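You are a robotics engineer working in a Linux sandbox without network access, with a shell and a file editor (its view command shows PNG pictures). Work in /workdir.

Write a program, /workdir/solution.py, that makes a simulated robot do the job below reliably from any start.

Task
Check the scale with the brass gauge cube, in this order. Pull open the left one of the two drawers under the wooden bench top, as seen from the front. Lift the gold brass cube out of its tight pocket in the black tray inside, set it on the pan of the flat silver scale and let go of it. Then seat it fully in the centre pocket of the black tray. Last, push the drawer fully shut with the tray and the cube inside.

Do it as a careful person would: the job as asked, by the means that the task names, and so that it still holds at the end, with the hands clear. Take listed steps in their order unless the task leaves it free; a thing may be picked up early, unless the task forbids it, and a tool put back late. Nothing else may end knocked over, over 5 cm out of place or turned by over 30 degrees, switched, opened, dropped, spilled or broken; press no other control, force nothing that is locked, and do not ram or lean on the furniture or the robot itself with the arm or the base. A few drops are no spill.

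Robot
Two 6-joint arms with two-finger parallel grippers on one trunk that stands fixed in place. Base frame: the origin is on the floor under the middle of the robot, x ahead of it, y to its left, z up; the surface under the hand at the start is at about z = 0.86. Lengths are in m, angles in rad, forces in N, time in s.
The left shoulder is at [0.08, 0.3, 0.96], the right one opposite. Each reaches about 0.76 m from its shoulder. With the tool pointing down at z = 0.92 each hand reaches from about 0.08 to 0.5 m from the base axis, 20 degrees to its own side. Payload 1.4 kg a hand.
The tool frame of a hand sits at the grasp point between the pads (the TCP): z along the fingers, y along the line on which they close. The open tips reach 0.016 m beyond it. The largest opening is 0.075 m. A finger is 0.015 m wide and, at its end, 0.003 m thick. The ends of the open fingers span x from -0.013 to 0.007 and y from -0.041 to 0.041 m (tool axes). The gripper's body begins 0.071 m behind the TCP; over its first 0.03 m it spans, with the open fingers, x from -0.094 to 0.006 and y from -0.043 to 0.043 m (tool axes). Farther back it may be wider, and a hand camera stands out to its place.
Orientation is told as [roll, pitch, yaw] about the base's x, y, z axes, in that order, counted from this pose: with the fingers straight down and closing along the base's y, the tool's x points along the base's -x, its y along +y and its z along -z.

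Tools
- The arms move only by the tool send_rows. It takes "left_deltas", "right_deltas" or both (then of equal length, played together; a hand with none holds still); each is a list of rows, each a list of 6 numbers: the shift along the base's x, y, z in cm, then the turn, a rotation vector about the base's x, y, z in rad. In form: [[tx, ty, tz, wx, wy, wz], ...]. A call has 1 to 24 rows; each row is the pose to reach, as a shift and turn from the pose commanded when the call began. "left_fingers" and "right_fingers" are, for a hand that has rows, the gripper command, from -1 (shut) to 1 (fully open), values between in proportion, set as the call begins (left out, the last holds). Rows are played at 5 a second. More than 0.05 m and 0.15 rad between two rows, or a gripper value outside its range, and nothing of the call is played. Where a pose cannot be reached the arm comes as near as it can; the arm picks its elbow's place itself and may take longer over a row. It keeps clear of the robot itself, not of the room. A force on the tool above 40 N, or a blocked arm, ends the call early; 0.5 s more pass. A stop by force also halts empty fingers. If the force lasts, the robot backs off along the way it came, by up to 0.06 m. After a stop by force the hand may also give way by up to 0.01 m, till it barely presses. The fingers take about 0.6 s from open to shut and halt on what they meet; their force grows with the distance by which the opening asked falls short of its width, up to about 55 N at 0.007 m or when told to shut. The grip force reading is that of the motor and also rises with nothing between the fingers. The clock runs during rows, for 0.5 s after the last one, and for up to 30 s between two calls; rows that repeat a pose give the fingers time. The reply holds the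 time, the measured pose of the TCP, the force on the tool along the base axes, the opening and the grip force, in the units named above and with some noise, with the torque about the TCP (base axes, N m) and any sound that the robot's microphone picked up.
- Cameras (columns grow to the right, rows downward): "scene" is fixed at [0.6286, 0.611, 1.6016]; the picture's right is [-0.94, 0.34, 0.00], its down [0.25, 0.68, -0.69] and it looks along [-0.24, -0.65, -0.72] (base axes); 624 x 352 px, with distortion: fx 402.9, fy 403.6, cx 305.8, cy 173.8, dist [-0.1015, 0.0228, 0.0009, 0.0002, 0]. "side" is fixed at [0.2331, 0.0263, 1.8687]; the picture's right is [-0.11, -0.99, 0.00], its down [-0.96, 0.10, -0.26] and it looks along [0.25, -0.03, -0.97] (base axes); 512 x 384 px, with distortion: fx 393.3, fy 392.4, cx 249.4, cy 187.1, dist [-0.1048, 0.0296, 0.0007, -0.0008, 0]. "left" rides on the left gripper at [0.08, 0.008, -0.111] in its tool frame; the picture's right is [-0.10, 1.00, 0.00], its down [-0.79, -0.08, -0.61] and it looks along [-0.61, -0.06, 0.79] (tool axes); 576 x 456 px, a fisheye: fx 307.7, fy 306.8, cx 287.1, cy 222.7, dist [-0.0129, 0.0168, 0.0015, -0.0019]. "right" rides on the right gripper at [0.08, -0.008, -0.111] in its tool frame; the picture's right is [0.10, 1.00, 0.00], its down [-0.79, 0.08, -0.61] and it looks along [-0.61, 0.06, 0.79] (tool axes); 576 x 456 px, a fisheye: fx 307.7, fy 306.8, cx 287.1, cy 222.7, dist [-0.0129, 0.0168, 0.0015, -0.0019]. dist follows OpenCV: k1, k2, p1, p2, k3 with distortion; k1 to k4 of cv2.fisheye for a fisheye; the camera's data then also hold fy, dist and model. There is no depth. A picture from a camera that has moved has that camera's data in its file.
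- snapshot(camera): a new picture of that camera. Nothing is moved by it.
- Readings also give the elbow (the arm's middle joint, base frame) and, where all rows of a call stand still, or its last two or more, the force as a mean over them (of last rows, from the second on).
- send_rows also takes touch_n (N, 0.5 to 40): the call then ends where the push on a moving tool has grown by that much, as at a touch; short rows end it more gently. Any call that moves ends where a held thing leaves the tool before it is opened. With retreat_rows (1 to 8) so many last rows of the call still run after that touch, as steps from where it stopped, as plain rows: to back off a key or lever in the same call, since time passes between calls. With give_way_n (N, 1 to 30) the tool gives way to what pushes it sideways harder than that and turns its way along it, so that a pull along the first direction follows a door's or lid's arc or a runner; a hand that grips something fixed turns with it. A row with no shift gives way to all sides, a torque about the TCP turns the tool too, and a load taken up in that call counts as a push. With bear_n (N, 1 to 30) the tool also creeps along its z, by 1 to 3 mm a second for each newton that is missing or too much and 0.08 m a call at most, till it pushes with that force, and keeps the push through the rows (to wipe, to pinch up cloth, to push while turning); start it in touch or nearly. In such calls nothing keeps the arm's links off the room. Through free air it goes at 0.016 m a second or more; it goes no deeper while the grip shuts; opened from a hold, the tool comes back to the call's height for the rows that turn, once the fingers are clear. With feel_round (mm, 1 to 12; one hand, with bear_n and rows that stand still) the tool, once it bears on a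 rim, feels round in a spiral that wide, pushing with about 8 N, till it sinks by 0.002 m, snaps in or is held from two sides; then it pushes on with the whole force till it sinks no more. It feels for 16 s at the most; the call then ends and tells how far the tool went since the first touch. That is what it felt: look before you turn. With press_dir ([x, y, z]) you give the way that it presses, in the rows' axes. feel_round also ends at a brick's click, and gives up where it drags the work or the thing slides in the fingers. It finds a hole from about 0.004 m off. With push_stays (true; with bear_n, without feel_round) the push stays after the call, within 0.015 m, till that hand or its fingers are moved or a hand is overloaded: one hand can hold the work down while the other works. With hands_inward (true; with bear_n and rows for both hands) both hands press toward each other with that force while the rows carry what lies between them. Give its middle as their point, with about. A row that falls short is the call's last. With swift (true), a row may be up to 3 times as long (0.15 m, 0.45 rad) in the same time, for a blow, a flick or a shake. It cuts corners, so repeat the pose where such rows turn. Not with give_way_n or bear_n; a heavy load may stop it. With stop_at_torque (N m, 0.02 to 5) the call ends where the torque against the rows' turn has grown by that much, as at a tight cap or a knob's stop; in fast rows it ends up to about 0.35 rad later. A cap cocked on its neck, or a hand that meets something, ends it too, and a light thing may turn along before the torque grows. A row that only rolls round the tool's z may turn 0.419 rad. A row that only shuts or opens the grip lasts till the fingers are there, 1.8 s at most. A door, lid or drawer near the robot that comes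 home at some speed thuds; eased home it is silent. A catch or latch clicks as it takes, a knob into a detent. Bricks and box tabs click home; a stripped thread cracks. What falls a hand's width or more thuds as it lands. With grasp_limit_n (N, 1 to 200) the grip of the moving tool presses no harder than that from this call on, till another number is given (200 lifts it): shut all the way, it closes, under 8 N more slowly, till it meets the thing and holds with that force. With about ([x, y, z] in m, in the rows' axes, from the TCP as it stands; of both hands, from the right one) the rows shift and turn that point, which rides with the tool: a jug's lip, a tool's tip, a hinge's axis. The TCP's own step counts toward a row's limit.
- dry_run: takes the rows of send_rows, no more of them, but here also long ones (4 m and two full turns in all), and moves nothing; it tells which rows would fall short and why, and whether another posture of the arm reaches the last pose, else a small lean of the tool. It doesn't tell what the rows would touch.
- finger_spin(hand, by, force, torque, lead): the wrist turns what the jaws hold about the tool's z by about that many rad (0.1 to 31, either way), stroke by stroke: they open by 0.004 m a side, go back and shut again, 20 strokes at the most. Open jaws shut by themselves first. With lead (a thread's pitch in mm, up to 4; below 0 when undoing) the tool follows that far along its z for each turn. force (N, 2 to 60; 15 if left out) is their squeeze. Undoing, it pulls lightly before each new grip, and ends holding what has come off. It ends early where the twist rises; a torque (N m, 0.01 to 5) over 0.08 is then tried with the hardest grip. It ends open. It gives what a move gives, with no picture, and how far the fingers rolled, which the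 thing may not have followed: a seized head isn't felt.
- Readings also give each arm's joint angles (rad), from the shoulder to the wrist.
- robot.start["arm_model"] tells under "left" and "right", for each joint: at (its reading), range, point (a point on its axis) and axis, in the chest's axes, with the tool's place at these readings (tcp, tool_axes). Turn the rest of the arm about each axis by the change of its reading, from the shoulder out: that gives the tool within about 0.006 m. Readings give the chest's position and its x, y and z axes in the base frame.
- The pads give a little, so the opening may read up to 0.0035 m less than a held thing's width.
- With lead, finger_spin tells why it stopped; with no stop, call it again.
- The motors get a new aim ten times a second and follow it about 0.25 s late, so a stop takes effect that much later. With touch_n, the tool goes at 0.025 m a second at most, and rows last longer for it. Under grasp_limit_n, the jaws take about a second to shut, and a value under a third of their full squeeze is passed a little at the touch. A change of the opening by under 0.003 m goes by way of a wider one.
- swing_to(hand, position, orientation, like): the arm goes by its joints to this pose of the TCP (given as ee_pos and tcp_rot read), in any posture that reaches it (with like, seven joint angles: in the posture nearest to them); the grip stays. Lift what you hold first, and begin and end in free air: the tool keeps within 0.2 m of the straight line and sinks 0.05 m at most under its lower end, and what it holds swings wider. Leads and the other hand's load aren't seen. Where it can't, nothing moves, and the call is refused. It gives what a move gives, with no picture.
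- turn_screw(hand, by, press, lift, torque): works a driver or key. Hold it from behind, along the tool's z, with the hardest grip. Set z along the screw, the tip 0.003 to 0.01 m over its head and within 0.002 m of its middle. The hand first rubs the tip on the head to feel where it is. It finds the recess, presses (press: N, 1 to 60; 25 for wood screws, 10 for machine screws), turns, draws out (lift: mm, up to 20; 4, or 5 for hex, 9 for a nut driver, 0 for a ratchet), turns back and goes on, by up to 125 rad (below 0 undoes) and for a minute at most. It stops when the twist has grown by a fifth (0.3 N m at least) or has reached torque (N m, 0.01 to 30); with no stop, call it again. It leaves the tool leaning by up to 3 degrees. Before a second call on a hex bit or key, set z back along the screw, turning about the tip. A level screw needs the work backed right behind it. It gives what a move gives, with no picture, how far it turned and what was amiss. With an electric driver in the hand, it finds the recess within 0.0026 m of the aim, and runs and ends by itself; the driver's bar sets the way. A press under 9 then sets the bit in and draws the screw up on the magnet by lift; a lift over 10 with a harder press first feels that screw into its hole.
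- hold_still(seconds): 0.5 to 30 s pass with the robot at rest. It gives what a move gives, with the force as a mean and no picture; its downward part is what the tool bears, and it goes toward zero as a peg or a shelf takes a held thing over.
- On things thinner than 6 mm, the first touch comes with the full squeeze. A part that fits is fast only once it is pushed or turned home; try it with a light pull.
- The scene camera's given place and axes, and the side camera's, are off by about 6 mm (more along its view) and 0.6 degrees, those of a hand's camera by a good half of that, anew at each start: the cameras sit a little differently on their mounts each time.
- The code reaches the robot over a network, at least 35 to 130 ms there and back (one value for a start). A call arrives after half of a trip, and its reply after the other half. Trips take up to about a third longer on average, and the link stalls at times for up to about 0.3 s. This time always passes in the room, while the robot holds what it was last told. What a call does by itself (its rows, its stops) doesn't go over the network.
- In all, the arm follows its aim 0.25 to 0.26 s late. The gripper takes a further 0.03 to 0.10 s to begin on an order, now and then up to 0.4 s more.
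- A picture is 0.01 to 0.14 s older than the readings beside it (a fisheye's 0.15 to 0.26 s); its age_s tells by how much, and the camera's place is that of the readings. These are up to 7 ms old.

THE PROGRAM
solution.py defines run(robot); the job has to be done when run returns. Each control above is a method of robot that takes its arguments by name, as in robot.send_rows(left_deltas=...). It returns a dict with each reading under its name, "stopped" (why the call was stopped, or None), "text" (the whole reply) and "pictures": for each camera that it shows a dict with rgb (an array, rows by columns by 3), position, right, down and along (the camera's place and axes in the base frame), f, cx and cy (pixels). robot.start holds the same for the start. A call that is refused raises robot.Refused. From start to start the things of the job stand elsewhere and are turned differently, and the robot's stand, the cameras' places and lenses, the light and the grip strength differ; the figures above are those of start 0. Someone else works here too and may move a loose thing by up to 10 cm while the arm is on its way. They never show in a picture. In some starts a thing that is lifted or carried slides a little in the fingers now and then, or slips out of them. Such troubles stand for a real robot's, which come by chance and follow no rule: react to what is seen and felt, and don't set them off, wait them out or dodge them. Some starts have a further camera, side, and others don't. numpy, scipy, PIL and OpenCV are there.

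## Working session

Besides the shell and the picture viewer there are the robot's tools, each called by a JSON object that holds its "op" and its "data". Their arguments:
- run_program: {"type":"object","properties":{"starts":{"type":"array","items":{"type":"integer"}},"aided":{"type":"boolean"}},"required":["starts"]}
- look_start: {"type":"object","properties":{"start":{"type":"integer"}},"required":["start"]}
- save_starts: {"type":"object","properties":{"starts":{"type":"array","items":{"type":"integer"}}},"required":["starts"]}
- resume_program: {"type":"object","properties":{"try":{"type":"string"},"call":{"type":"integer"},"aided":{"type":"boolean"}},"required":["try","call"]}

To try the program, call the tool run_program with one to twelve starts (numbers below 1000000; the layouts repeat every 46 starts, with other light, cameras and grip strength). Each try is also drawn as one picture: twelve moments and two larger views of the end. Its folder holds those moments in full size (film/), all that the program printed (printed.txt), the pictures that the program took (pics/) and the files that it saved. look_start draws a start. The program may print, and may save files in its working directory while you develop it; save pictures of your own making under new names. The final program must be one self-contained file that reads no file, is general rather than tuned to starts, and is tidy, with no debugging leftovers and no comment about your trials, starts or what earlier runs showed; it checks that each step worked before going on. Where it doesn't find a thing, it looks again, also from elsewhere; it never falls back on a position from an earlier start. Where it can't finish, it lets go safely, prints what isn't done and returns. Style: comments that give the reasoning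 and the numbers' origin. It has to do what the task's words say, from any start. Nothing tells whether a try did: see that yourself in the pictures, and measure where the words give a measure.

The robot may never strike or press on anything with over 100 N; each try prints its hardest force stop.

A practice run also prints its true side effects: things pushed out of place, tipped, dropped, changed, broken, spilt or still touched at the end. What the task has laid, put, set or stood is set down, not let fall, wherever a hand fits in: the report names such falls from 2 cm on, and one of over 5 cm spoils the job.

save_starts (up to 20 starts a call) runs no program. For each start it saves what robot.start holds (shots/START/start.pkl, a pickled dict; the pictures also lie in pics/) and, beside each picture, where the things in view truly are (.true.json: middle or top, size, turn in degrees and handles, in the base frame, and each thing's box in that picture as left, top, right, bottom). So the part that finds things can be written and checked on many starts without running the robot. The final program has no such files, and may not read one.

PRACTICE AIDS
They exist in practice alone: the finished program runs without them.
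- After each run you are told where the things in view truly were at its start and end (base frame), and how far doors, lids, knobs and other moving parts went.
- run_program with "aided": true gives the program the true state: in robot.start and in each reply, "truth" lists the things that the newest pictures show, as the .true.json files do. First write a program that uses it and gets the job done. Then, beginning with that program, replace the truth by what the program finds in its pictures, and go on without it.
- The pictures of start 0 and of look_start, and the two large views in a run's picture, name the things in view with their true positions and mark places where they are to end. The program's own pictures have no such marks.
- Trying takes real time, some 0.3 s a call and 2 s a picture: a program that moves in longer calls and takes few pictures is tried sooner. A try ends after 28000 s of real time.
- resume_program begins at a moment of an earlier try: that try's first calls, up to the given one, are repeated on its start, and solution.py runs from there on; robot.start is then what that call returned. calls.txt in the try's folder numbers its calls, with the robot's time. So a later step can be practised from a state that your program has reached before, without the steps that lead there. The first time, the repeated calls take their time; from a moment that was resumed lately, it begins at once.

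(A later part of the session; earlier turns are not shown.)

```bash
cd /workdir; cat src/35_finding.py src/40_arm.py src/50_room.py
```

```text
# ---------------------------------------------------------------------------
# Finding the things.  Poses go in and come out in the frame of the view's camera data.
# ---------------------------------------------------------------------------

def find_flat(view, image, step, size, outline, guess, span):
    """Fit a flat thing that lies within span of guess; None if it does not show there."""
    wide = span > 0.05
    yaws = np.arange(-40, 46, 10) if wide else (-5, 0, 5)
    rough, share = find_rectangle(view, image, step, size, guess, span, np.array(yaws) * DEG,
                                  max(size) / 70)
    if share < 0.25:
        return None
    # A hand's camera is up to some centimetres and degrees off its reckoned pose.
    pose, support = fit_edges(view, image, outline, rough, 0.015 if wide else 0.006,
                              (4 if wide else 2) * DEG, (16, 12, 8, 5, 3, 2, 2))
    return pose if support > 0.55 else None


def find_tray(view, guess, span):
    return find_flat(view, view.light, 0.25, (TRAY_SIDE, TRAY_SIDE), tray_outline, guess, span)


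def find_scale(view, guess, span):
    return find_flat(view, view.warmth, 0.12, SCALE_SIZE, scale_outline, guess, span)


def find_cube(view, level, span, doubt=0.002):
    """Look for the cube with its middle in the plane of level, within span of its origin.
    Its apparent size tells the range only roughly, so its height is taken as known, to doubt."""
    best = (None, 0.45)
    for pixel, area in gold_patches(view):
        ray = view.ray(pixel)
        drop = (level.p - view.eye) @ level.R[:, 2]
        reach = drop / (ray @ level.R[:, 2])
        if abs(ray @ level.R[:, 2]) < 0.3:  # too flat a view to range by the plane
            reach = (level.p - view.eye) @ ray
        middle = view.eye + reach * ray
        face = (view.focal[0] * CUBE / reach) ** 2
        if reach < 0 or np.linalg.norm(middle - level.p) > span + CUBE or not 0.15 < area / face < 3:
            continue
        for yaw in np.arange(0, 90, 22.5) * DEG:
            pose, support = fit_cube(view, Pose(middle, level.R @ about(2, yaw)),
                                     (0.01, 0.01, doubt), (1 * DEG, 1 * DEG, 15 * DEG),
                                     np.maximum(np.sqrt(face) * np.array([.3, .2, .12, .08, .05, 0]), 2))
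            if support > best[1]:
                best = (pose, support)
    return best[0]


def squared(pose, like):
    """The one of a square thing's four poses that is turned least from like."""
    quarters = np.round((like.inverse() @ pose).yaw / (np.pi / 2))
    return Pose(pose.p, pose.R @ about(2, -quarters * np.pi / 2))


SHIFTS = np.arange(-0.04, 0.041, 0.002)[:, None]


def register_top(view, bench):
    """Line the bench's frame up with the front edge of its wooden top, if that shows."""
    height = SLAB_BOTTOM if bench.local(view.eye)[0] < BENCH_EDGE else BENCH_TOP
    slab = edge((BENCH_EDGE, -0.4, height), (BENCH_EDGE, 0.4, height), (1, 0, 1), 0.08, 80)
    pose, score = slide_edges(view, view.warmth, slab, bench, SHIFTS * FORWARD,
                              np.arange(-4, 4.1, 1) * DEG)
    return pose if score > 0.2 else bench


def register_drawer(view, bench, opening):
    """Line the bench's frame up with its top and the open drawer's walls.
    Gives that frame and the opening; what does not show stays as it was."""
    bench = register_top(view, bench)
    # The walls' tops are lighter than their inner faces, and so is the floor.
    front, walls = PANEL_BACK - opening + 0.03, []
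    for side in (1, -1):
        y = side * DRAWER_HALF_WIDTH
        walls += [edge((front, y, WALL_TOP), (-0.04, y, WALL_TOP), (0, side, 0), 0.1, 30),
                  edge((front, y, DRAWER_FLOOR), (-0.04, y, DRAWER_FLOOR), (0, -side, 0), 0.1, 30)]
    pose, score = slide_edges(view, view.light, np.vstack(walls), bench, SHIFTS * LEFTWARD)
    bench = pose if score > 0.4 else bench
    x = PANEL_BACK - opening
    panel = edge((x, -0.3, PANEL_TOP), (x, 0.3, PANEL_TOP), -FORWARD, 0.1, 60)
    pose, score = slide_edges(view, view.light, panel, bench, SHIFTS * FORWARD, width=0.0015)
    if score > 0.4:
        opening = min(opening - bench.local(pose.p)[0], DRAWER_TRAVEL)
    return bench, opening

# ---------------------------------------------------------------------------
# The arms' build (lengths and ranges from the robot's arm model)
# ---------------------------------------------------------------------------

SIGN = {"left": 1, "right": -1}
SHOULDER = {side: np.array([0.06, 0.3 * sign, 0.96]) for side, sign in SIGN.items()}
SHOULDER_OFFSET, UPPER_ARM, WRIST_LINK = 0.02, 0.264, 0.074
FOREARM, FOREARM_CRANK = np.hypot(0.245, 0.06), np.arctan2(0.06, 0.245)
WRIST_TO_TCP = np.array([0.044, 0, 0.1663])
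# Joints: heading, lift, elbow bend, nod, sway, roll.
JOINT_LOW = np.array([-2.5, -1.535, 0, -1.535, -1.535, -2.059])
JOINT_HIGH = np.array([2.5, 2.059, 2.81, 1.535, 1.535, 2.059])


def joints_for(side, P, R):
    """Joint angles for tool poses, and the room left: the angle to the nearest joint limit,
    where a centimetre of spare reach counts as 0.2 rad.  Negative means out of reach."""
    wrist = P - R @ WRIST_TO_TCP - SHOULDER[side]
    heading = np.arctan2(wrist[..., 1], wrist[..., 0])
    M = about(2, -heading) @ R @ TOOL_DOWN
    pitch = np.arctan2(M[..., 0, 2], M[..., 2, 2])
    sway = -np.arcsin(np.clip(M[..., 1, 2], -1, 1))
    roll = np.arctan2(M[..., 1, 0], M[..., 1, 1])
    out = np.hypot(wrist[..., 0], wrist[..., 1]) - SHOULDER_OFFSET + WRIST_LINK * np.sin(pitch)
    up = wrist[..., 2] + WRIST_LINK * np.cos(pitch)
    span = np.hypot(out, up)
    bend = np.arccos(np.clip((span ** 2 - UPPER_ARM ** 2 - FOREARM ** 2)
                             / (2 * UPPER_ARM * FOREARM), -1, 1))
    lift = np.arctan2(out, up) - np.arctan2(FOREARM * np.sin(bend),
                                            UPPER_ARM + FOREARM * np.cos(bend))
    nod = wrapped(pitch - lift - bend - FOREARM_CRANK + np.pi)
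    joints = np.stack([heading, lift, bend, nod, sway, roll], -1)
    room = np.minimum(joints - JOINT_LOW, JOINT_HIGH - joints)
    room[..., 2] = np.minimum(20 * (UPPER_ARM + FOREARM - span), JOINT_HIGH[2] - bend)
    return joints, room.min(-1)


def chain(side, joints):
    """Tool places and axes for joint angles, and points along the arm."""
    heading, lift, bend, nod, sway, roll = np.moveaxis(joints, -1, 0)
    pitch = nod + lift + bend + FOREARM_CRANK - np.pi
    plane = about(2, heading)

    def way(angle):
        return plane[..., 0] * np.sin(angle)[..., None] + UP * np.cos(angle)[..., None]

    elbow = SHOULDER[side] + SHOULDER_OFFSET * plane[..., 0] + UPPER_ARM * way(lift)
    knuckle = elbow + FOREARM * way(lift + bend)
    wrist = knuckle - WRIST_LINK * way(pitch)
    motor = wrist + 0.06 * way(pitch + np.pi / 2)
    R = plane @ about(1, pitch) @ about(0, sway) @ about(2, roll) @ TOOL_DOWN
    along = [elbow + share * (knuckle - elbow) for share in (0, 0.25, 0.5, 0.75, 1)]
    return wrist + R @ WRIST_TO_TCP, R, np.stack(along + [wrist, motor], -2)


ARM_RADII = [0.05, 0.04, 0.04, 0.04, 0.05, 0.04, 0.04]
# Balls (x, y, z, radius) in the tool's frame that cover a finger (y from its pad; the
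# first two are its tip), and the gripper's body with the camera on its stalk.
FINGER_BALLS = np.array([[0.003, 0.001, 0.012, 0.004], [-0.009, 0.001, 0.012, 0.004],
                         [-0.001, 0.005, -0.018, 0.008], [-0.026, 0.005, -0.02, 0.008],
                         [-0.004, 0.011, -0.046, 0.012], [-0.045, 0.011, -0.04, 0.012],
                         [-0.08, 0.011, -0.049, 0.012]])
BODY_BALLS = np.array([[x, y, -0.078, 0.021] for x in (-0.014, -0.074) for y in (-0.026, 0.026)]
                      + [[-0.044, 0, z, 0.031] for z in (-0.105, -0.135)]
                      + [[x, 0, -0.117, 0.012] for x in (0.0, 0.03, 0.055)]
                      + [[0.085, 0, -0.118, 0.021]])
TIPS, FINGERS = 4, 2 * len(FINGER_BALLS)  # so many of an arm's balls come first


def balls(side, joints, gap):
    """Middles and radii of balls that cover the arm at these joint angles."""
    P, R, arm = chain(side, joints)
    fingers = (FINGER_BALLS + [0, gap / 2, 0, 0])[:, None] * [[1, 1, 1, 1], [1, -1, 1, 1]]
    hand = np.vstack([fingers.reshape(-1, 4), BODY_BALLS])
    middles = P[..., None, :] + hand[:, :3] @ np.swapaxes(R, -1, -2)
    return np.concatenate([middles, arm], -2), np.r_[hand[:, 3], ARM_RADII]


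# ---------------------------------------------------------------------------
# Obstacles
# ---------------------------------------------------------------------------

# Boxes as (low corner, high corner).  The robot's own: shoulder beam, column and mast.
TRUNK = [((-0.07, -0.425, 0.81), (0.167, 0.425, 0.89)), ((-0.07, -0.07, 0), (0.07, 0.07, 0.81)),
         ((-0.06, -0.03, 0.89), (0.0, 0.03, 2.0))]
# The bench: its top, what is under it, the second drawer's handle, and the tall
# instruments along its back.
BENCH = [((BENCH_EDGE, -1.2, SLAB_BOTTOM), (0.8, BENCH_LEFT_END, BENCH_TOP)),
         ((PANEL_FRONT, -1.2, 0), (0.8, BENCH_LEFT_END, SLAB_BOTTOM)),
         ((-0.006, -0.78, 0.745), (PANEL_FRONT, -0.64, 0.77)),
         ((0.28, -1.2, BENCH_TOP), (0.8, BENCH_LEFT_END, 1.4))]
DRAWER = [((PANEL_FRONT, -0.35, PANEL_BOTTOM), (PANEL_BACK, 0.35, PANEL_TOP)),
          ((PANEL_BACK, -0.34, PANEL_BOTTOM), (0.55, -DRAWER_HALF_WIDTH, WALL_TOP)),
          ((PANEL_BACK, DRAWER_HALF_WIDTH, PANEL_BOTTOM), (0.55, 0.34, WALL_TOP)),
          ((PANEL_BACK, -0.34, PANEL_BOTTOM), (0.55, 0.34, DRAWER_FLOOR))]
HANDLE = [((-0.006, -0.07, 0.745), (PANEL_FRONT, 0.07, 0.77))]
# The tray is as high as the cubes in it, and the scale as its button.
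TRAY = [((-TRAY_SIDE / 2, -TRAY_SIDE / 2, -TRAY_THICKNESS),
         (TRAY_SIDE / 2, TRAY_SIDE / 2, CUBE - POCKET_DEPTH))]
SCALE = [((-SCALE_SIZE[0] / 2, -SCALE_SIZE[1] / 2, BENCH_TOP - SCALE_TOP),
          (SCALE_SIZE[0] / 2, SCALE_SIZE[1] / 2, 0.003))]


def distance(points, boxes):
    """From each point to the nearest box; negative inside one."""
    nearest = np.inf
    for low, high in boxes:
        x, y, z = (np.maximum(a - points[..., i], points[..., i] - b)
                   for i, (a, b) in enumerate(zip(low, high)))
        outside = np.sqrt(np.maximum(x, 0) ** 2 + np.maximum(y, 0) ** 2 + np.maximum(z, 0) ** 2)
        nearest = np.minimum(nearest, outside + np.minimum(np.maximum(np.maximum(x, y), z), 0))
    return nearest


class Room:
    """What is known of the workplace.  Places of things are kept in the bench's frame."""

    def __init__(self):
        self.opening = 0.0
        self.tray = None
        self.scale = None
        self.cube = None
        self.arms = []

    def slide_to(self, opening):
        """Note a new opening of the drawer; what lies in it goes along."""
        by, self.opening = (self.opening - opening) * FORWARD, opening
        if self.tray is not None:
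            self.tray = self.tray.shifted(by)
        if self.cube is not None and self.cube.p[2] < BENCH_TOP:
            self.cube = self.cube.shifted(by)

    def clearance(self, arm, joints, gap, working=False, opening=None):
        """The least distance of the arm from anything, for each set of joint angles.
        At work, the fingertips may touch, and the fingers may go between the cubes."""
        middles, radii = balls(arm.side, joints, gap)
        on_bench = arm.bench.local(middles)
        opening = np.asarray(self.opening if opening is None else opening)
        in_drawer = on_bench + opening[..., None, None] * FORWARD
        # The controller keeps a centimetre or so from the trunk by itself.
        found = [distance(middles, TRUNK) - 0.01, distance(on_bench, BENCH + self.clutter()),
                 distance(in_drawer, DRAWER)]
        fine = [distance(in_drawer, HANDLE)]
        if self.tray is not None:
            fine.append(distance(self.tray.local(on_bench), TRAY))
        if self.scale is not None:
            found.append(distance(self.scale.local(on_bench), SCALE))
        found = np.min(found, 0)
        first = FINGERS if working else 0
        found[..., first:] = np.minimum(found, np.min(fine, 0))[..., first:]
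        return (found - radii)[..., TIPS if working else 0:].min(-1)

    def clutter(self):
        """Hand tools up to 0.09 m high may lie on the top, except right beside the scale."""
        if self.scale is None:
            return [((0.0, -1.2, BENCH_TOP), (0.8, BENCH_LEFT_END, BENCH_TOP + 0.09))]
        return [((0.0, low, BENCH_TOP), (0.8, high, BENCH_TOP + 0.09)) for low, high in
                ((-1.2, self.scale.p[1] - 0.22), (self.scale.p[1] + 0.33, BENCH_LEFT_END))]

    def overhang(self, points):
        """How far points lie outside the ground plan of the open drawer and the top behind it."""
        side = DRAWER_HALF_WIDTH - 0.04
        plan = [((PANEL_BACK - self.opening + 0.04, -side, 0), (0.8, side, 2)),
                ((BENCH_EDGE + 0.04, -1.2, 0), (0.8, side, 2))]
        return np.maximum(distance(points, plan), 0)
```

```bash
cd /workdir; cat src/60_motion.py src/70_plan.py
```

```text
# ---------------------------------------------------------------------------
# Moving
# ---------------------------------------------------------------------------

FULL_GAP = 0.075


class Trouble(Exception):
    """A step did not work out; its caller may look again and retry."""


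def backing(R):
    """The way to back off from work: halfway between upward and along the fingers."""
    return unit(UP - R[..., 2])


class Arm:
    """One arm.  Its poses are in the base frame as this arm's readings tell it."""

    def __init__(self, robot, side, room):
        self.robot, self.side, self.room = robot, side, room
        self.bench = None
        self.read(robot.start)
        self.aim = self.pose
        picture = robot.start["pictures"][side]
        self.mount = self.camera_pose(picture).inverse() @ self.pose
        # Folded up at its own side, it is out of the other arm's way.
        self.rest = Pose(np.array([0.24, 0.44 * SIGN[side], 1.1]),
                         pointing(0.65 * SIGN[side], 35 * DEG))
        self.random = np.random.default_rng(0)
        room.arms.append(self)

    @staticmethod
    def camera_pose(picture):
        axes = np.array([picture[name] for name in ("right", "down", "along")], float)
        return Pose(np.array(picture["position"], float), turn(turn_vector(axes.T)))

    def read(self, reply):
        R = Rotation.from_euler("xyz", reply[self.side + "_tcp_rot"]).as_matrix() @ TOOL_DOWN
        self.pose = Pose(np.array(reply[self.side + "_ee_pos"], float), R)
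        self.gap = reply[self.side + "_finger_gap"]

    @property
    def joints(self):
        return joints_for(self.side, *self.pose)[0]

    @property
    def other(self):
        return next(arm for arm in self.room.arms if arm is not self)

    def bounds(self):
        middles, radii = balls(self.side, self.joints, self.gap)
        return (middles - radii[:, None]).min(0), (middles + radii[:, None]).max(0)

    def look(self):
        time.sleep(0.4)  # a picture is up to 0.26 s old, and the arm has only just stopped
        picture = self.robot.snapshot(camera=self.side)["pictures"][self.side]
        self.pose = self.camera_pose(picture) @ self.mount
        return View(picture, self.pose, self.gap)

    def within_reach(self, pose):
        joints, room = joints_for(self.side, *pose)
        if room > 0.02:
            return pose
        low = JOINT_LOW + [0.02, 0.02, 0.12, 0.02, 0.02, 0.02]  # never a dead straight elbow
        straighter = max(low[2] - joints[2], 0)
        joints = joints - straighter / 2 * np.array([0, 1, 0, 1, 0, 0])
        return Pose(*chain(self.side, np.clip(joints, low, JOINT_HIGH - 0.02))[:2])

    def follow(self, poses, gap=None, **options):
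        """Play poses, five a second.  Tells whether the arm got through them."""
        if gap is not None:
            options[self.side + "_fingers"] = float(np.clip(2 * gap / FULL_GAP - 1, -1, 1))
        for first in range(0, len(poses), 24):
            part = poses[first:first + 24]
            rows = [np.r_[100 * (p - self.aim.p), turn_vector(R @ self.aim.R.T)].tolist()
                    for p, R in part]
            reply = self.robot.send_rows(**{self.side + "_deltas": rows}, **options)
            self.read(reply)
            if reply["stopped"] or "out of reach" in reply["text"]:
                self.aim = self.pose  # the command now lies about where the tool got to
                return False
            self.aim = part[-1]
        return True

    def line(self, *goals, step=0.02, **options):
        """Command straight ways through goals, in rows of at most step (m) and 0.12 rad."""
        poses = [self.aim]
        for goal in map(self.within_reach, goals):
            start = poses[-1]
            shift, spin = goal.p - start.p, turn_vector(goal.R @ start.R.T)
            count = 1 + int(max(np.linalg.norm(shift) / step, np.linalg.norm(spin) / 0.12))
            poses += [Pose(start.p + share * shift, turn(share * spin) @ start.R)
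                      for share in np.arange(1, count + 1) / count]
        return self.follow(poses[1:], **options)

    def grip(self, gap, rows=4, **options):
        self.follow([self.aim] * rows, gap, **options)

    def press(self, way, force):
        """Creep along way until the tool bears on something with this force and stands still."""
        for _ in range(8):
            before = self.pose.p
            self.follow([self.aim] * 6, bear_n=force, press_dir=way.tolist())
            self.aim = self.pose
            if (self.pose.p - before) @ way < 0.0015:
                return
        raise Trouble(f"the {self.side} hand met nothing where it pressed")

    def lift(self, by):
        """Rise by at least so much; the first centimetre of command may only undo friction."""
        goal = self.pose.shifted((by + 0.002) * UP)
        for _ in range(5):
            self.nudge(Pose(np.r_[goal.p[:2], max(goal.p[2], self.pose.p[2] + 0.005)], goal.R), 0.005)
            if self.pose.p[2] > goal.p[2] - 0.002:
                break

    def withdraw(self, by):
        self.nudge(self.pose.shifted(by * backing(self.pose.R)))

    def hover(self, goal):
        """Come to rest exactly over goal.  The height is left as it comes after the first
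        move, since each reversal of the heavy joints also throws the tool sideways."""
        self.nudge(goal, 0.007)
        for _ in range(3):
            if np.linalg.norm((goal.p - self.pose.p)[:2]) < 0.0006:
                break
            self.nudge(Pose(np.r_[goal.p[:2], self.pose.p[2]], self.pose.R))

    def anchor(self, on_bench, found):
        """Shift this arm's idea of the bench so that a known point lies where it was found."""
        self.bench = self.bench.shifted(found - self.bench.place(on_bench))

    def nudge(self, goal, step=0.01, **options):
        """Move by what is missing to goal.  Friction and sag hold the tool off its command;
        that lead is kept, up to 0.02 m and 0.1 rad, which also bounds any push."""
        lead, twist = self.aim.p - self.pose.p, turn_vector(self.aim.R @ self.pose.R.T)
        lead *= min(1, 0.02 / max(np.linalg.norm(lead), 1e-9))
        twist *= min(1, 0.1 / max(np.linalg.norm(twist), 1e-9))
        return self.line(Pose(goal.p + lead, turn(twist) @ goal.R), step=step, **options)

    def settle(self, goal, tolerance=0.002, rounds=3, **options):
        for _ in range(rounds):
            if not self.nudge(goal, **options):
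                return False
            if np.linalg.norm(goal.p - self.pose.p) < tolerance:
                break
        return True

    def route(self, goal, gap, loaded):
        """Joint angles at the corners of a short way to goal that keeps off the obstacles:
        two corners between its ends are drawn at random, ever nearer the best so far."""
        start, (end, room) = joints_for(self.side, *self.aim)[0], joints_for(self.side, *goal)
        if room < -0.2:
            raise Trouble(f"a place is out of the {self.side} arm's reach")
        end = joints_for(self.side, *self.within_reach(goal))[0]
        best = np.linspace(start, end, 4)
        for spread in (0, 0.5, 0.3, 0.2, 0.1, 0.05):
            ways = np.tile(best, (150 if spread else 1, 1, 1))
            ways[1:, 1:3] = np.clip(ways[1:, 1:3] + spread * (
                self.random.normal(size=(len(ways) - 1, 1, 6))
                + 0.6 * self.random.normal(size=(len(ways) - 1, 2, 6))),
                JOINT_LOW + [0.1, 0.1, 0.3, 0.1, 0.1, 0.1], JOINT_HIGH - 0.1)
            joints = np.concatenate([np.linspace(ways[:, i], ways[:, i + 1], 12, axis=1)
                                     for i in range(3)], 1)
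            P = chain(self.side, joints)[0]
            steps = (np.linalg.norm(np.diff(P, axis=1), axis=-1)
                     + 0.1 * np.linalg.norm(np.diff(joints, axis=1), axis=-1))
            middles, radii = balls(self.side, joints, gap)
            clear = np.minimum(self.room.clearance(self, joints, gap),
                               (distance(middles, [self.other.bounds()]) - radii).min(-1))
            # The readings may be 0.02 m off, so coming within 0.05 m begins to cost.
            toll = 1 + (np.maximum(0.05 - clear, 0) / 0.01) ** 2 + 200 * (clear < 0)
            if loaded:  # carry low, and over a surface
                toll += 300 * self.room.overhang(self.bench.local(P)) + 10 * np.maximum(
                    P[..., 2] - SCALE_TOP, 0)
            choice = np.argmin(np.sum(steps * (toll[:, 1:] + toll[:, :-1]), 1))
            best, clear = ways[choice], clear[choice]
            if not spread and not loaded and clear.min() > 0.045:
                break
        if clear.min() < min(clear[0], clear[-1], 0.015) - 0.01:
            raise Trouble(f"the {self.side} arm finds no free way")
        return best

    def swing(self, corners_, step, gap=None):
        """Go through joint angles in rows of at most step (m) and 0.13 rad."""
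        fine = np.vstack([np.linspace(a, b, 200) for a, b in zip(corners_, corners_[1:])])
        P, R, _ = chain(self.side, fine)
        turns = np.linalg.norm(turn_vector(R[1:] @ np.swapaxes(R[:-1], 1, 2)), axis=-1)
        rows = np.cumsum(np.maximum(np.linalg.norm(np.diff(P, axis=0), axis=-1) / step,
                                    turns / 0.13))
        picks = np.searchsorted(rows, np.linspace(0, rows[-1], int(rows[-1]) + 2)[1:-1]) + 1
        return self.follow([Pose(P[i], R[i]) for i in [*picks, -1]], gap)

    def travel(self, goal, gap=None, loaded=False):
        """Go to goal round the obstacles."""
        if np.linalg.norm(self.aim.p - self.pose.p) > 0.02:
            self.aim = self.pose  # pressing has moved the command by an untold amount
        for _ in range(3):
            way = self.route(goal, max(self.gap, gap or 0), loaded)
            if self.swing(way, 0.025 if loaded else 0.04, gap):
                return
            if loaded and self.gap < CUBE / 2:
                raise Trouble("the cube has slipped out of the fingers")
        raise Trouble(f"the {self.side} arm was stopped on its way")

    @property
    def parked(self):
        return np.linalg.norm(self.aim.p - self.rest.p) < 0.02

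    def park(self):
        if not self.parked:
            self.travel(self.rest)


# ---------------------------------------------------------------------------
# Choosing poses
# ---------------------------------------------------------------------------

EYE = np.array([0.08, 0.0, -0.111])     # a hand's camera in its tool's frame
SIGHT = np.array([-0.31, 0.0, 0.951])   # the middle of its view that the gripper leaves free
HANDLE_GAP = 0.05
OUT_OF_THE_QUESTION = 1000              # as a cost


def vantage(arm, target, range_, tilt, swing=0.0):
    """A pose from which the arm's camera sees target (bench frame) from about range_ away,
    with the fingers near this tilt, and its cost.  swing asks for a view from one side."""
    point = arm.bench.place(target)
    toward = np.arctan2(*(point - SHOULDER[arm.side])[1::-1])
    turns, tilts, ranges = np.array(list(itertools.product(
        np.arange(-60, 61, 15) * DEG, np.arange(0, 61, 5) * DEG, (1, 1.15, 1.3, 1.5)))).T
    R = pointing(toward + turns, tilts)
    P = point - (range_ * ranges)[:, None] * (R @ SIGHT) - R @ EYE
    joints, room = joints_for(arm.side, P, R)
    clear = arm.room.clearance(arm, joints, FULL_GAP)
    askew = wrapped(toward + turns - arm.bench.yaw - swing)
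    cost = (abs(tilts - tilt) + 0.3 * abs(askew) + ranges + 10 * np.maximum(0.25 - room, 0)
            + 100 * np.maximum(0.05 - clear, 0))
    best = np.argmin(cost)
    return Pose(P[best], R[best]), cost[best]


def plan_pull(arm):
    """The arm's best way to draw the handle out: (merit, tool poses in the bench's frame).
    The jaws close on the bar from above and below, nearly level to pass under the top,
    and pivot down about it on the way so that the wrist stays off the trunk."""
    out = np.arange(0, DRAWER_TRAVEL - 0.015, 0.01)
    options = np.array(list(itertools.product(
        (-90, 90), range(-40, 41, 10), (70, 78, 86), (10, 20, 30, 45, 60), (-0.02, 0, 0.02))))
    roll, swivel, first, last = options.T[:4, :, None] * DEG
    aside = options[:, 4:]
    tilt = first + (last - first) * np.clip((out - 0.03) / 0.35, 0, 1)
    R = pointing(0, tilt) @ about(2, roll) @ about(1, swivel)
    P = np.stack(np.broadcast_arrays(0.003 - out, aside, HANDLE_HEIGHT), -1)
    joints, room = joints_for(arm.side, arm.bench.place(P), arm.bench.R @ R)
    before = joints_for(arm.side, arm.bench.place(P[:, 0] - 0.1 * R[:, 0, :, 2]),
                        arm.bench.R @ R[:, 0])[1]
    usable = np.flatnonzero((room[:, 0] > 0) & (before > 0.1))
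    if not len(usable):
        return -np.inf, []
    joints, room = joints[usable], room[usable]
    free = arm.room.clearance(arm, joints, 0.012, True, out) > 0.008
    count = np.cumprod(free & ((room > 0.15) | (out < 0.03)), 1).sum(1)
    under_top = arm.room.clearance(arm, joints[:, 0], HANDLE_GAP, True, 0.0)
    merit = (0.01 * count + 3 * np.minimum(under_top, 0.02) + 0.2 * np.minimum(room[:, 0], 0.3)
             - (0.05 * abs(swivel) + 0.5 * abs(aside) + 0.02 * (first - last))[usable, 0])
    best = np.argmax(merit)
    return merit[best], [Pose(p, r) for p, r in zip(P[usable[best]], R[usable[best]])][:count[best]]



def strain(arm, P, R, gap, opening=None):
    """What it costs to work at tool poses (bench frame) near obstacles or joint limits."""
    joints, room = joints_for(arm.side, arm.bench.place(P), arm.bench.R @ R)
    clear, usable = np.zeros(room.shape), room > 0
    if opening is not None:
        opening = np.broadcast_to(opening, room.shape)[usable]
    if usable.any():
        clear[usable] = arm.room.clearance(arm, joints[usable], gap, True, opening)
    return ((np.maximum(0.03 - clear, 0) / 0.01) ** 2 + (np.maximum(0.3 - room, 0) / 0.1) ** 2
            + OUT_OF_THE_QUESTION * (clear < 0.004))


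def best_way(costs, P, R):
    best = np.argmin(costs)
    return costs[best], [Pose(p, r) for p, r in zip(*(
        np.broadcast_to(a, P.shape[:2] + a.shape[2:])[best] for a in (P, R)))]


def plan_slide(arm, to):
    """The arm's best way to move the drawer by its rim, where the handle is too near the
    trunk: (cost, tool poses in the bench's frame, the first and the last above the rim)."""
    out = np.r_[arm.room.opening, np.linspace(arm.room.opening, to, 5), to]
    rise = np.array([0.05, 0, 0, 0, 0, 0, 0.05]) - 0.012
    grips = [(x, side * (DRAWER_HALF_WIDTH + 0.005), WALL_TOP, heading, tilt)
             for x in np.arange(0.1, 0.36, 0.02) for side in (1, -1) for heading in (0, 180)
             for tilt in (0, 15, 30, 45)]
    grips += [((PANEL_FRONT + PANEL_BACK) / 2, y, PANEL_TOP, heading, tilt)
              for y in np.arange(-0.28, 0.29, 0.04) for heading in (-90, 90) for tilt in (0, 15, 30)]
    grips = np.array(grips)[:, None]
    P = grips[..., :3] - out[:, None] * FORWARD + rise[:, None] * UP
    R = pointing(grips[..., 3] * DEG, grips[..., 4] * DEG)
    return best_way(strain(arm, P, R, FULL_GAP, out).max(1) + grips[:, 0, 4] / 60, P, R)


def plan_push(arm, opening):
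    """The arm's best way to push the drawer shut with its closed fingertips, beside the
    handle: (cost, tool poses in the bench's frame, the first two in front of the panel).
    The fingers start steep, between the trunk and the panel, and end flat, under the top."""
    out = np.r_[opening + 0.03, opening + 0.03, np.linspace(opening, 0, 12)]
    options = np.array(list(itertools.product(
        (-90, 0, 90), (-30, 0, 30), (5, 20, 40, 60), (60, 75), (-0.3, -0.21, -0.12, 0.12, 0.21, 0.3))))
    roll, heading, first, last = options.T[:4, :, None] * DEG
    R = pointing(heading, last + (first - last) * np.minimum(out / opening, 1)) @ about(2, roll)
    tips = np.stack(np.broadcast_arrays(PANEL_FRONT - out, options[:, 4:], 0.775), -1)
    tips[:, 0, 2] += 0.07
    P = tips - R @ [0, 0, 0.016]
    costs = strain(arm, P, R, 0.0, np.minimum(out - 0.02, opening))
    return best_way(costs.max(1) + costs.mean(1) + (abs(heading) + 0.5 * (last - first))[:, 0], P, R)
```

```bash
cd /workdir; cat src/72_transfer.py src/80_job.py
```

```text
# Carrying the cube.  The arms reach the pan only with the fingers tilted, often further
# than there is room for in the drawer.  A cube set down somewhat aslant rocks flat when
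# let go; where that is not enough, it rests on the drawer's floor for a new grip.

TILTS = np.arange(-8, 69, 4) * DEG
WORK_GAP = 0.046                        # 0.01 m to spare on either side of the cube
HOLD = np.array([-0.003, 0.0, 0.006])   # the middle of the pads' ends, in the tool's frame
TIP_RISE = 0.008                        # of the fingertips over the cube's foot


def gripping(middle, heading, tilt):
    """Tool places and axes for a grip on a standing cube."""
    R = pointing(heading, tilt)
    below = np.asarray(0.01 * (np.cos(tilt) + abs(np.sin(tilt))))  # lowest tip, from HOLD
    return middle - R @ HOLD + UP * (below[..., None] + TIP_RISE - CUBE / 2), R


def grip_tilt(held):
    """The fingers' tilt at which a cube with this pose in the tool's frame is upright."""
    return np.arctan2(-held.R[0, 2], -held.R[2, 2])


class Sites:
    """Poses (bench frame) at which the cube may stand, with the cost of each, and the
    effort of a grip there by [arm, site, face, tilt]."""

    def __init__(self, room, cubes, costs=0.0, exact=False):
        self.cubes, self.exact = cubes, exact
        self.costs = costs + np.zeros(len(cubes))
        self.headings = np.array([cube.yaw for cube in cubes])[:, None] + np.arange(4) * np.pi / 2
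        P, R = gripping(np.array([cube.p for cube in cubes])[:, None, None],
                        self.headings[..., None], TILTS)
        self.effort = np.array([np.max([strain(arm, P + back * backing(R), R, WORK_GAP)
                                        for back in (0, 0.035, 0.07)], 0) for arm in room.arms])
        # The more the fingers tilt, the flatter the camera looks and the worse it judges range.
        self.effort += (np.maximum(TILTS, 0) / ((20 if exact else 60) * DEG)) ** 2

    def setting(self, arm, held):
        """The cost, by [site, face, tilt], of setting down a cube gripped at tilt held."""
        aslant = abs(TILTS - held)
        return (self.effort[arm] + self.costs[:, None, None] + (aslant / (12 * DEG)) ** 2
                + OUT_OF_THE_QUESTION * (aslant > (2.01 if self.exact else 29) * DEG))

    def taking(self, onward):
        """The cost, by [arm, site, face, tilt], of taking the cube on to one of onward."""
        later = [[min(sites.setting(arm, held).min() for sites in onward) for held in TILTS]
                 for arm in range(2)]
        return self.effort + np.array(later)[:, None, None]

    def leading_to(self, onward):
        self.costs = self.costs + self.taking(onward).min((0, 2, 3))
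        return self


def pocket(tray, row=0, column=0):
    """The pose of a cube seated in one of the tray's pockets."""
    return tray @ upright([row * POCKET_PITCH, column * POCKET_PITCH, CUBE / 2 - POCKET_DEPTH])


def resting_sites(room, random):
    """Spots on the drawer's floor, clear of its walls and of the tray."""
    spots = random.uniform([PANEL_BACK - room.opening + 0.06, -DRAWER_HALF_WIDTH + 0.06, 0],
                           [BENCH_EDGE - 0.05, DRAWER_HALF_WIDTH - 0.06, 0], (150, 3))
    spots += UP * (DRAWER_FLOOR + CUBE / 2)
    apart = distance(room.tray.local(spots), TRAY)
    chosen = np.argsort(abs(apart - 0.09) + random.uniform(0, 0.2, len(spots)) + (apart < 0.05))[:60]
    return Sites(room, [upright(spots[i], random.uniform(0, np.pi / 2)) for i in chosen],
                 2.5 + 3 * apart[chosen] + OUT_OF_THE_QUESTION * (apart[chosen] < 0.05))


def destinations(room, weighed):
    """Where the cube may go next, each site priced with all that has to follow it."""
    random = np.random.default_rng(0)
    rests = resting_sites(room, random)
    onward = [Sites(room, [pocket(room.tray)], exact=True)]
    onward.append(copy.copy(rests).leading_to(onward))
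    if weighed:
        return onward
    # The cube's middle stays 0.028 m inside the pan's edge, and nearer its middle is better.
    spots = np.array(list(itertools.product((-0.045, -0.02, 0), (-0.04, -0.02, 0, 0.02, 0.04),
                                            np.arange(0, 90, 15) * DEG)))
    pan = Sites(room, [room.scale @ upright(PAN_MIDDLE + [x, y, CUBE / 2], yaw)
                       for x, y, yaw in spots], (spots[:, 0] ** 2 + spots[:, 1] ** 2) / 0.04 ** 2)
    onward = [pan.leading_to(onward)]
    return onward + [rests.leading_to(onward)]


def cheapest(costs):
    return np.unravel_index(np.argmin(costs), costs.shape)


# ---------------------------------------------------------------------------
# The job
# ---------------------------------------------------------------------------

LEAST_HELD_GAP = 0.018   # the pads give 0.0035 m; under this the cube is not between them
WIDEST_OPENING = DRAWER_TRAVEL - 0.015


class Job:
    def __init__(self, robot):
        self.robot, self.room = robot, Room()
        self.arms = [Arm(robot, side, self.room) for side in SIGN]
        self.holder = None  # the arm that holds the cube
        self.held = None    # and the cube's pose in that tool's frame

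    # ----- Looking -----

    def visit(self, target, range_, tilt, swing=0.0):
        """Look at target (bench frame) from some way off, with the better placed arm."""
        offers = [(*vantage(arm, target, range_, tilt, swing), arm)
                  for arm in ([self.holder] if self.holder else self.arms)]
        pose, _, arm = min(offers, key=lambda offer: offer[1] + 0.3 * offer[2].parked)
        arm.other.park()
        arm.travel(pose, None if self.holder else FULL_GAP)
        return arm, self.look(arm)

    def look(self, arm):
        view = arm.look()
        if arm is self.holder:
            self.check_hold()
            self.follow_slip(view)
            view.hide((arm.pose @ self.held).place(corners([-CUBE / 2] * 3, [CUBE / 2] * 3)), 4)
        return view

    def follow_slip(self, view):
        """Note where the cube now sits in the fingers.  Its dark lower edge makes its range
        and its pivot between the pads uncertain, so only a marked change of these counts."""
        was = self.holder.pose @ self.held
        cube, support = fit_cube(view, was, (0.004, 0.002, 0.004), (DEG, 4 * DEG, DEG),
                                 (20, 14, 10, 6, 4, 3, 2))
        if support < 0.4:
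            return
        sight = unit(cube.p - view.eye)
        nearer = (was.p - cube.p) @ sight
        middle = cube.p + sight * nearer * (abs(nearer) < 0.007)
        pivoted = np.linalg.norm(turn_vector(was.R.T @ cube.R)) > 6 * DEG
        if pivoted or np.linalg.norm(middle - was.p) > 0.0007:
            self.held = self.holder.pose.inverse() @ Pose(middle, cube.R if pivoted else was.R)

    def check_hold(self):
        if self.holder.gap < LEAST_HELD_GAP:
            self.holder = None
            raise Trouble("the cube has slipped out of the fingers")

    def survey_drawer(self):
        """Find the tray, the drawer's true opening and, if it lies in there, the cube."""
        room = self.room
        for aside, tilt in ((-0.08, 10), (0.15, 30), (-0.18, 40)):
            middle = np.array([(PANEL_BACK - room.opening) / 2 + 0.02, aside, TRAY_TOP])
            arm, view = self.visit(middle, 0.38, tilt * DEG)
            tray = find_tray(view, arm.bench @ upright(middle * [1, 0, 1]), 0.28)
            if tray is None:
                continue
            # The tray lies level at a known height, which gives the camera's true lean.
            seen = arm.bench.inverse() @ tray
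            level = tray @ upright([*seen.p[:2], TRAY_TOP], seen.yaw).inverse()
            frame, room.opening = register_drawer(view, level, room.opening)
            seen = frame.inverse() @ tray
            room.tray = upright(seen.p, wrapped(seen.yaw, np.pi / 2))
            arm.anchor(room.tray.p, tray.p)
            if self.holder is None and room.cube is None:
                room.cube = self.spot_cube(view, frame, middle, 0.45)
            return
        raise Trouble("the tray does not show in the drawer")

    def survey_top(self):
        """Find the scale and, if it lies on the top, the cube."""
        room = self.room
        middle = room.scale.p
        for range_, tilt, aside in ((0.33, 35, 0), (0.45, 45, 0.15), (0.45, 45, -0.15)):
            arm, view = self.visit(middle + aside * LEFTWARD, range_, tilt * DEG)
            scale = find_scale(view, arm.bench @ room.scale, 0.2)
            if scale is None:
                continue
            seen = arm.bench.inverse() @ scale
            level = scale @ upright([*seen.p[:2], SCALE_TOP], seen.yaw).inverse()
            frame = register_top(view, level)
            seen = frame.inverse() @ scale
            room.scale = upright(seen.p, seen.yaw)
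            arm.anchor(room.scale.p, scale.p)
            if self.holder is None and room.cube is None:
                room.cube = self.spot_cube(view, frame, middle, 0.45)
            return
        raise Trouble("the scale does not show on the bench")

    def spot_cube(self, view, frame, near, span):
        """The cube's pose (bench frame) if it shows within span of near, on the tray or
        the scale or beside it.  frame is the bench's frame as it lies in the view."""
        if near[2] > SLAB_BOTTOM:
            thing, size, heights = self.room.scale, SCALE_SIZE, (SCALE_TOP, BENCH_TOP)
        else:
            thing, size = self.room.tray, (TRAY_SIDE, TRAY_SIDE)
            heights = (TRAY_TOP - POCKET_DEPTH, DRAWER_FLOOR)
        on_thing = [np.all(2 * abs(thing.local(near)[:2]) < size)]
        for on in on_thing + [not on_thing[0]]:
            cube = find_cube(view, frame @ upright([*near[:2], heights[not on] + CUBE / 2]), span)
            if cube is not None:
                cube = frame.inverse() @ cube
                if np.all(2 * abs(thing.local(cube.p)[:2]) < size) == on:
                    return cube
        return None

    def take_bearings(self, arm, near, frame=None):
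        """Look, at work near this place.  Gives the view and the bench's frame as the tray
        or the scale places it in that view; frame is the like from the last look."""
        room, view = self.room, self.look(arm)
        on_top = near[2] > SLAB_BOTTOM
        known, find = (room.scale, find_scale) if on_top else (room.tray, find_tray)
        guess = (frame or arm.bench) @ known
        seen = find(view, guess, 0.03)
        if seen is None and frame is None:
            seen = find(view, guess, 0.14)
        if seen is None:
            if frame is None and np.linalg.norm(near - known.p) < 0.1:
                raise Trouble(f"the {'scale' if on_top else 'tray'} is not where it was")
            return view, frame or arm.bench
        moved = guess.inverse() @ seen
        if np.linalg.norm(moved.p[:2]) > 0.035 or abs(moved.yaw) > 10 * DEG:
            there = known @ upright(moved.p * [1, 1, 0], moved.yaw)
            room.scale, room.tray = (there, room.tray) if on_top else (room.scale, there)
            raise Trouble(f"the {'scale' if on_top else 'tray'} has been moved")
        arm.anchor(known.p, seen.p)
        return view, seen @ known.inverse()

    def search_cube(self):
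        for survey in (self.survey_drawer, self.survey_top):
            survey()
            if self.room.cube is not None:
                return
        raise Trouble("the cube does not show in the drawer or on the bench")

    # ----- The drawer -----

    def pull_drawer(self):
        (_, way), arm = max(((plan_pull(arm), arm) for arm in self.arms), key=lambda x: x[0][0])
        if not way:
            raise Trouble("the handle is out of reach")
        arm.other.park()
        inward = (arm.bench @ way[0]).R[:, 2]
        arm.travel((arm.bench @ way[0]).shifted(-0.1 * inward), HANDLE_GAP)
        try:
            for back in (0.045, 0.0):
                self.sight_handle(arm)
                arm.settle((arm.bench @ way[0]).shifted(-back * inward), 0.004)
            arm.grip(0, 8, grasp_limit_n=20)
            if not 0.007 < arm.gap < 0.02:  # the bar is 0.012 m thick
                raise Trouble("the fingers missed the handle")
            start = arm.pose.p
            arm.anchor(way[0].p, start)
            arm.follow([arm.bench @ pose for pose in way[:2] + way[2:-2:2] + way[-2:] + way[-1:]])
            if arm.gap < 0.007:
                raise Trouble("the handle slipped out of the fingers")
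            # The soft wrist stretches, so the drawer trails the reading by about a centimetre.
            self.room.slide_to((start - arm.pose.p) @ arm.bench.R[:, 0] - 0.01)
        finally:
            arm.grip(0.035)
            arm.line(arm.aim.shifted(-0.05 * arm.aim.R[:, 2]))

    def slide_drawer(self, to):
        room = self.room
        (cost, way), arm = min(((plan_slide(arm, to), arm) for arm in self.arms),
                               key=lambda x: x[0][0])
        if cost > OUT_OF_THE_QUESTION:
            raise Trouble("the drawer's rim is out of reach")
        arm.other.park()
        arm.travel(arm.bench @ way[0], FULL_GAP)
        try:
            arm.settle(arm.bench @ way[1].shifted(-0.008 * UP), 0.004)
            arm.grip(0, 8, grasp_limit_n=20)
            if not 0.004 < arm.gap < 0.025:  # the walls are 0.01 m thick, the panel 0.018 m
                raise Trouble("the fingers missed the drawer's rim")
            start, along = arm.pose, arm.bench.R[:, 0]
            arm.settle(start.shifted((room.opening - to) * along), 0.006, 2)
            room.slide_to(room.opening + (start.p - arm.pose.p) @ along)
        finally:
            arm.grip(FULL_GAP)
            arm.line(arm.aim.shifted(0.06 * UP))

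    def shut_drawer(self):
        room = self.room
        for opening in room.opening - np.arange(0, 0.2, 0.04):
            # Reckon with the drawer standing 0.015 m further out than is thought.
            (cost, way), arm = min(((plan_push(arm, opening + 0.015), arm) for arm in self.arms),
                                   key=lambda x: x[0][0] + 0.3 * x[1].parked)
            if cost < 12:
                break
        else:
            raise Trouble("the drawer's front is out of reach")
        if opening < room.opening:
            self.slide_drawer(opening - 0.02)
        arm.other.park()
        way = [arm.bench @ pose for pose in way]
        arm.travel(way[0], 0.0)
        inward = arm.bench.R[:, 0]
        way[-1] = way[-1].shifted(-0.015 * inward)
        arm.line(*way[1:])
        # The last stretch goes by force, so that the drawer comes home without being rammed.
        arm.press(inward, 15)
        room.slide_to(max(arm.bench.local(way[-1].p)[0] + 0.015 - arm.bench.local(arm.pose.p)[0], 0))
        arm.line(arm.pose.shifted(-0.1 * inward))

    # ----- The cube -----

    def best_grip(self, onward):
        """(cost, arm, heading, tilt) of the grip that suits what is to follow."""
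        here = Sites(self.room, [self.room.cube])
        costs = here.taking(onward) + np.reshape([0.3 * arm.parked for arm in self.arms], (2, 1, 1, 1))
        index, _, face, tilt = cheapest(costs)
        return costs.min(), self.arms[index], here.headings[0, face], TILTS[tilt]

    def make_room(self, weighed):
        """Move the drawer if the tray is much better reached at another opening."""
        room = self.room
        now, costs = room.opening, {}
        for opening in (now, WIDEST_OPENING, now - 0.05, now - 0.1):
            room.slide_to(opening)
            costs[opening] = self.best_grip(destinations(room, weighed))[0] + 3 * (opening != now)
        room.slide_to(now)
        best = min(costs, key=costs.get)
        if abs(best - now) > 0.015:
            self.slide_drawer(best)
            room.cube = None
            self.search_cube()

    def pick(self, weighed):
        room = self.room
        cost, arm, heading, tilt = self.best_grip(destinations(room, weighed))
        if cost > OUT_OF_THE_QUESTION:
            raise Trouble("no grip on the cube is within reach")
        cube, frame = upright(room.cube.p, heading), None
        goal = Pose(*gripping(cube.p, heading, tilt))
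        arm.other.park()
        arm.travel(arm.bench @ goal.shifted(0.07 * backing(goal.R)), WORK_GAP)
        for back in (0.025, 0, 0, 0):
            view, frame = self.take_bearings(arm, cube.p, frame)
            room.cube = self.spot_cube(view, frame, cube.p, 0.12)
            if room.cube is None:
                raise Trouble("the cube is not where it was")
            seen = squared(room.cube, cube)
            if np.linalg.norm(seen.p - cube.p) > 0.03 or abs(wrapped(seen.yaw - heading)) > 20 * DEG:
                raise Trouble("the cube lies elsewhere than was planned for")
            cube = upright(seen.p, seen.yaw)
            goal = Pose(*gripping(cube.p, cube.yaw, tilt))
            goal = frame @ goal.shifted(back * backing(goal.R))
            if not back and np.linalg.norm(goal.p - arm.pose.p) < 0.004:
                break
            arm.settle(goal, 0.003)
        arm.grip(0, 8, grasp_limit_n=40)
        room.cube = None
        if not LEAST_HELD_GAP < arm.gap < CUBE + 0.003:
            raise Trouble("the fingers did not close squarely on the cube")
        # Closing has squared the cube with the pads; its pivot between them is as it stood.
        held = arm.pose.inverse() @ frame @ cube
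        self.holder, self.held = arm, Pose(held.p, pointing(0, grip_tilt(held)).T)
        self.look(arm)
        # Straight up until it is out of its pocket.
        arm.nudge(arm.pose.shifted(0.025 * UP), 0.005)
        self.check_hold()
        arm.withdraw(0.045)

    def set_down(self, weighed):
        """Set the held cube down at the best next site; tells whether that was its goal."""
        room, arm = self.room, self.holder
        onward = destinations(room, weighed)
        costs = [sites.setting(self.arms.index(arm), grip_tilt(self.held)) for sites in onward]
        choice = np.argmin([cost.min() for cost in costs])
        sites, (site, face, tilt) = onward[choice], cheapest(costs[choice])
        if costs[choice].min() > OUT_OF_THE_QUESTION:
            raise Trouble("no place to set the cube down is within reach")
        slant = 0.0 if sites.exact else TILTS[tilt] - grip_tilt(self.held)
        place = upright(sites.cubes[site].p, sites.headings[site, face])
        touching = place @ Pose(UP * CUBE / 2 * (np.cos(slant) + abs(np.sin(slant)) - 1),
                                about(1, -slant))
        goal = touching @ self.held.inverse()
        arm.travel(arm.bench @ goal.shifted(0.07 * backing(goal.R)), loaded=True)
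        frame = self.steer(touching, (0.03,), None)
        if sites.exact:
            frame = self.seat(place, frame)
        else:
            frame = self.steer(touching, (0.012,), frame)
            arm.press(-frame.R[:, 2], 4)
        self.check_hold()
        arm.grip(WORK_GAP, 6)
        self.holder = None
        arm.withdraw(0.08)
        view, frame = self.take_bearings(arm, place.p, frame)
        room.cube = self.spot_cube(view, frame, place.p, 0.12)
        return choice == 0

    def steer(self, target, rises, frame):
        """Bring the held cube over target (bench frame) by eye, down through these heights."""
        arm = self.holder
        for rise in rises:
            _, frame = self.take_bearings(arm, target.p, frame)
            arm.hover(frame @ target.shifted(rise * UP) @ self.held.inverse())
        return frame

    def seat(self, place, frame):
        """Lower the held cube into the pocket, which leaves it 0.0015 m of play all round.
        It first touches the rim short of the pocket: that gives the cube's true range,
        and a height against which the 0.003 m drop into the pocket shows."""
        arm = self.holder
        for attempt, ahead in enumerate((-0.01, 0, 0, -0.002, 0.002, 0, -0.003, 0.003)):
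            target = place @ upright((ahead, 0, POCKET_DEPTH))
            frame = self.steer(target, (0.008, 0.004) if attempt else (0.01,), frame)
            arm.press(-frame.R[:, 2], 3)
            view, frame = self.take_bearings(arm, place.p, frame)
            cube = arm.pose @ self.held
            sunk = -(frame @ target).local(cube.p)[2]
            if attempt == 0:
                sight = unit(cube.p - view.eye)
                self.held = arm.pose.inverse() @ cube.shifted(sight * sunk / (sight @ frame.R[:, 2]))
            elif sunk > 0.6 * POCKET_DEPTH:
                break
            arm.lift(0.008)
        return frame

    def on_pan(self):
        offset = (self.room.scale.local(self.room.cube.p) - PAN_MIDDLE)[:2]
        return np.all(abs(offset) < PAN_SIZE / 2 - CUBE / 2) and self.room.cube.p[2] > SCALE_TOP

    def seated(self):
        return np.all(abs(self.room.tray.local(self.room.cube.p)[:2]) < 0.002)

    def bring_cube(self, weighed):
        """Bring the cube to the pan or, once it is weighed, into the centre pocket."""
        room, delivered = self.room, False
        for _ in range(16):
            try:
                if self.holder is None:
                    if room.cube is None:
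                        self.search_cube()
                    if delivered and (self.seated() if weighed else self.on_pan()):
                        return
                    self.make_room(weighed)
                    self.pick(weighed)
                delivered = False
                delivered = self.set_down(weighed)
            except Trouble as trouble:
                print(f"Trying again: {trouble}.")
                self.recover()
        raise Trouble("the cube did not get there")

    def recover(self):
        if self.holder is not None and self.holder.gap < LEAST_HELD_GAP:
            self.holder = None
        self.room.cube = None
        for arm in self.arms:
            if not arm.parked and self.room.clearance(arm, arm.joints, arm.gap) < 0.03:
                if arm is not self.holder:
                    arm.grip(WORK_GAP)
                arm.withdraw(0.05)
```

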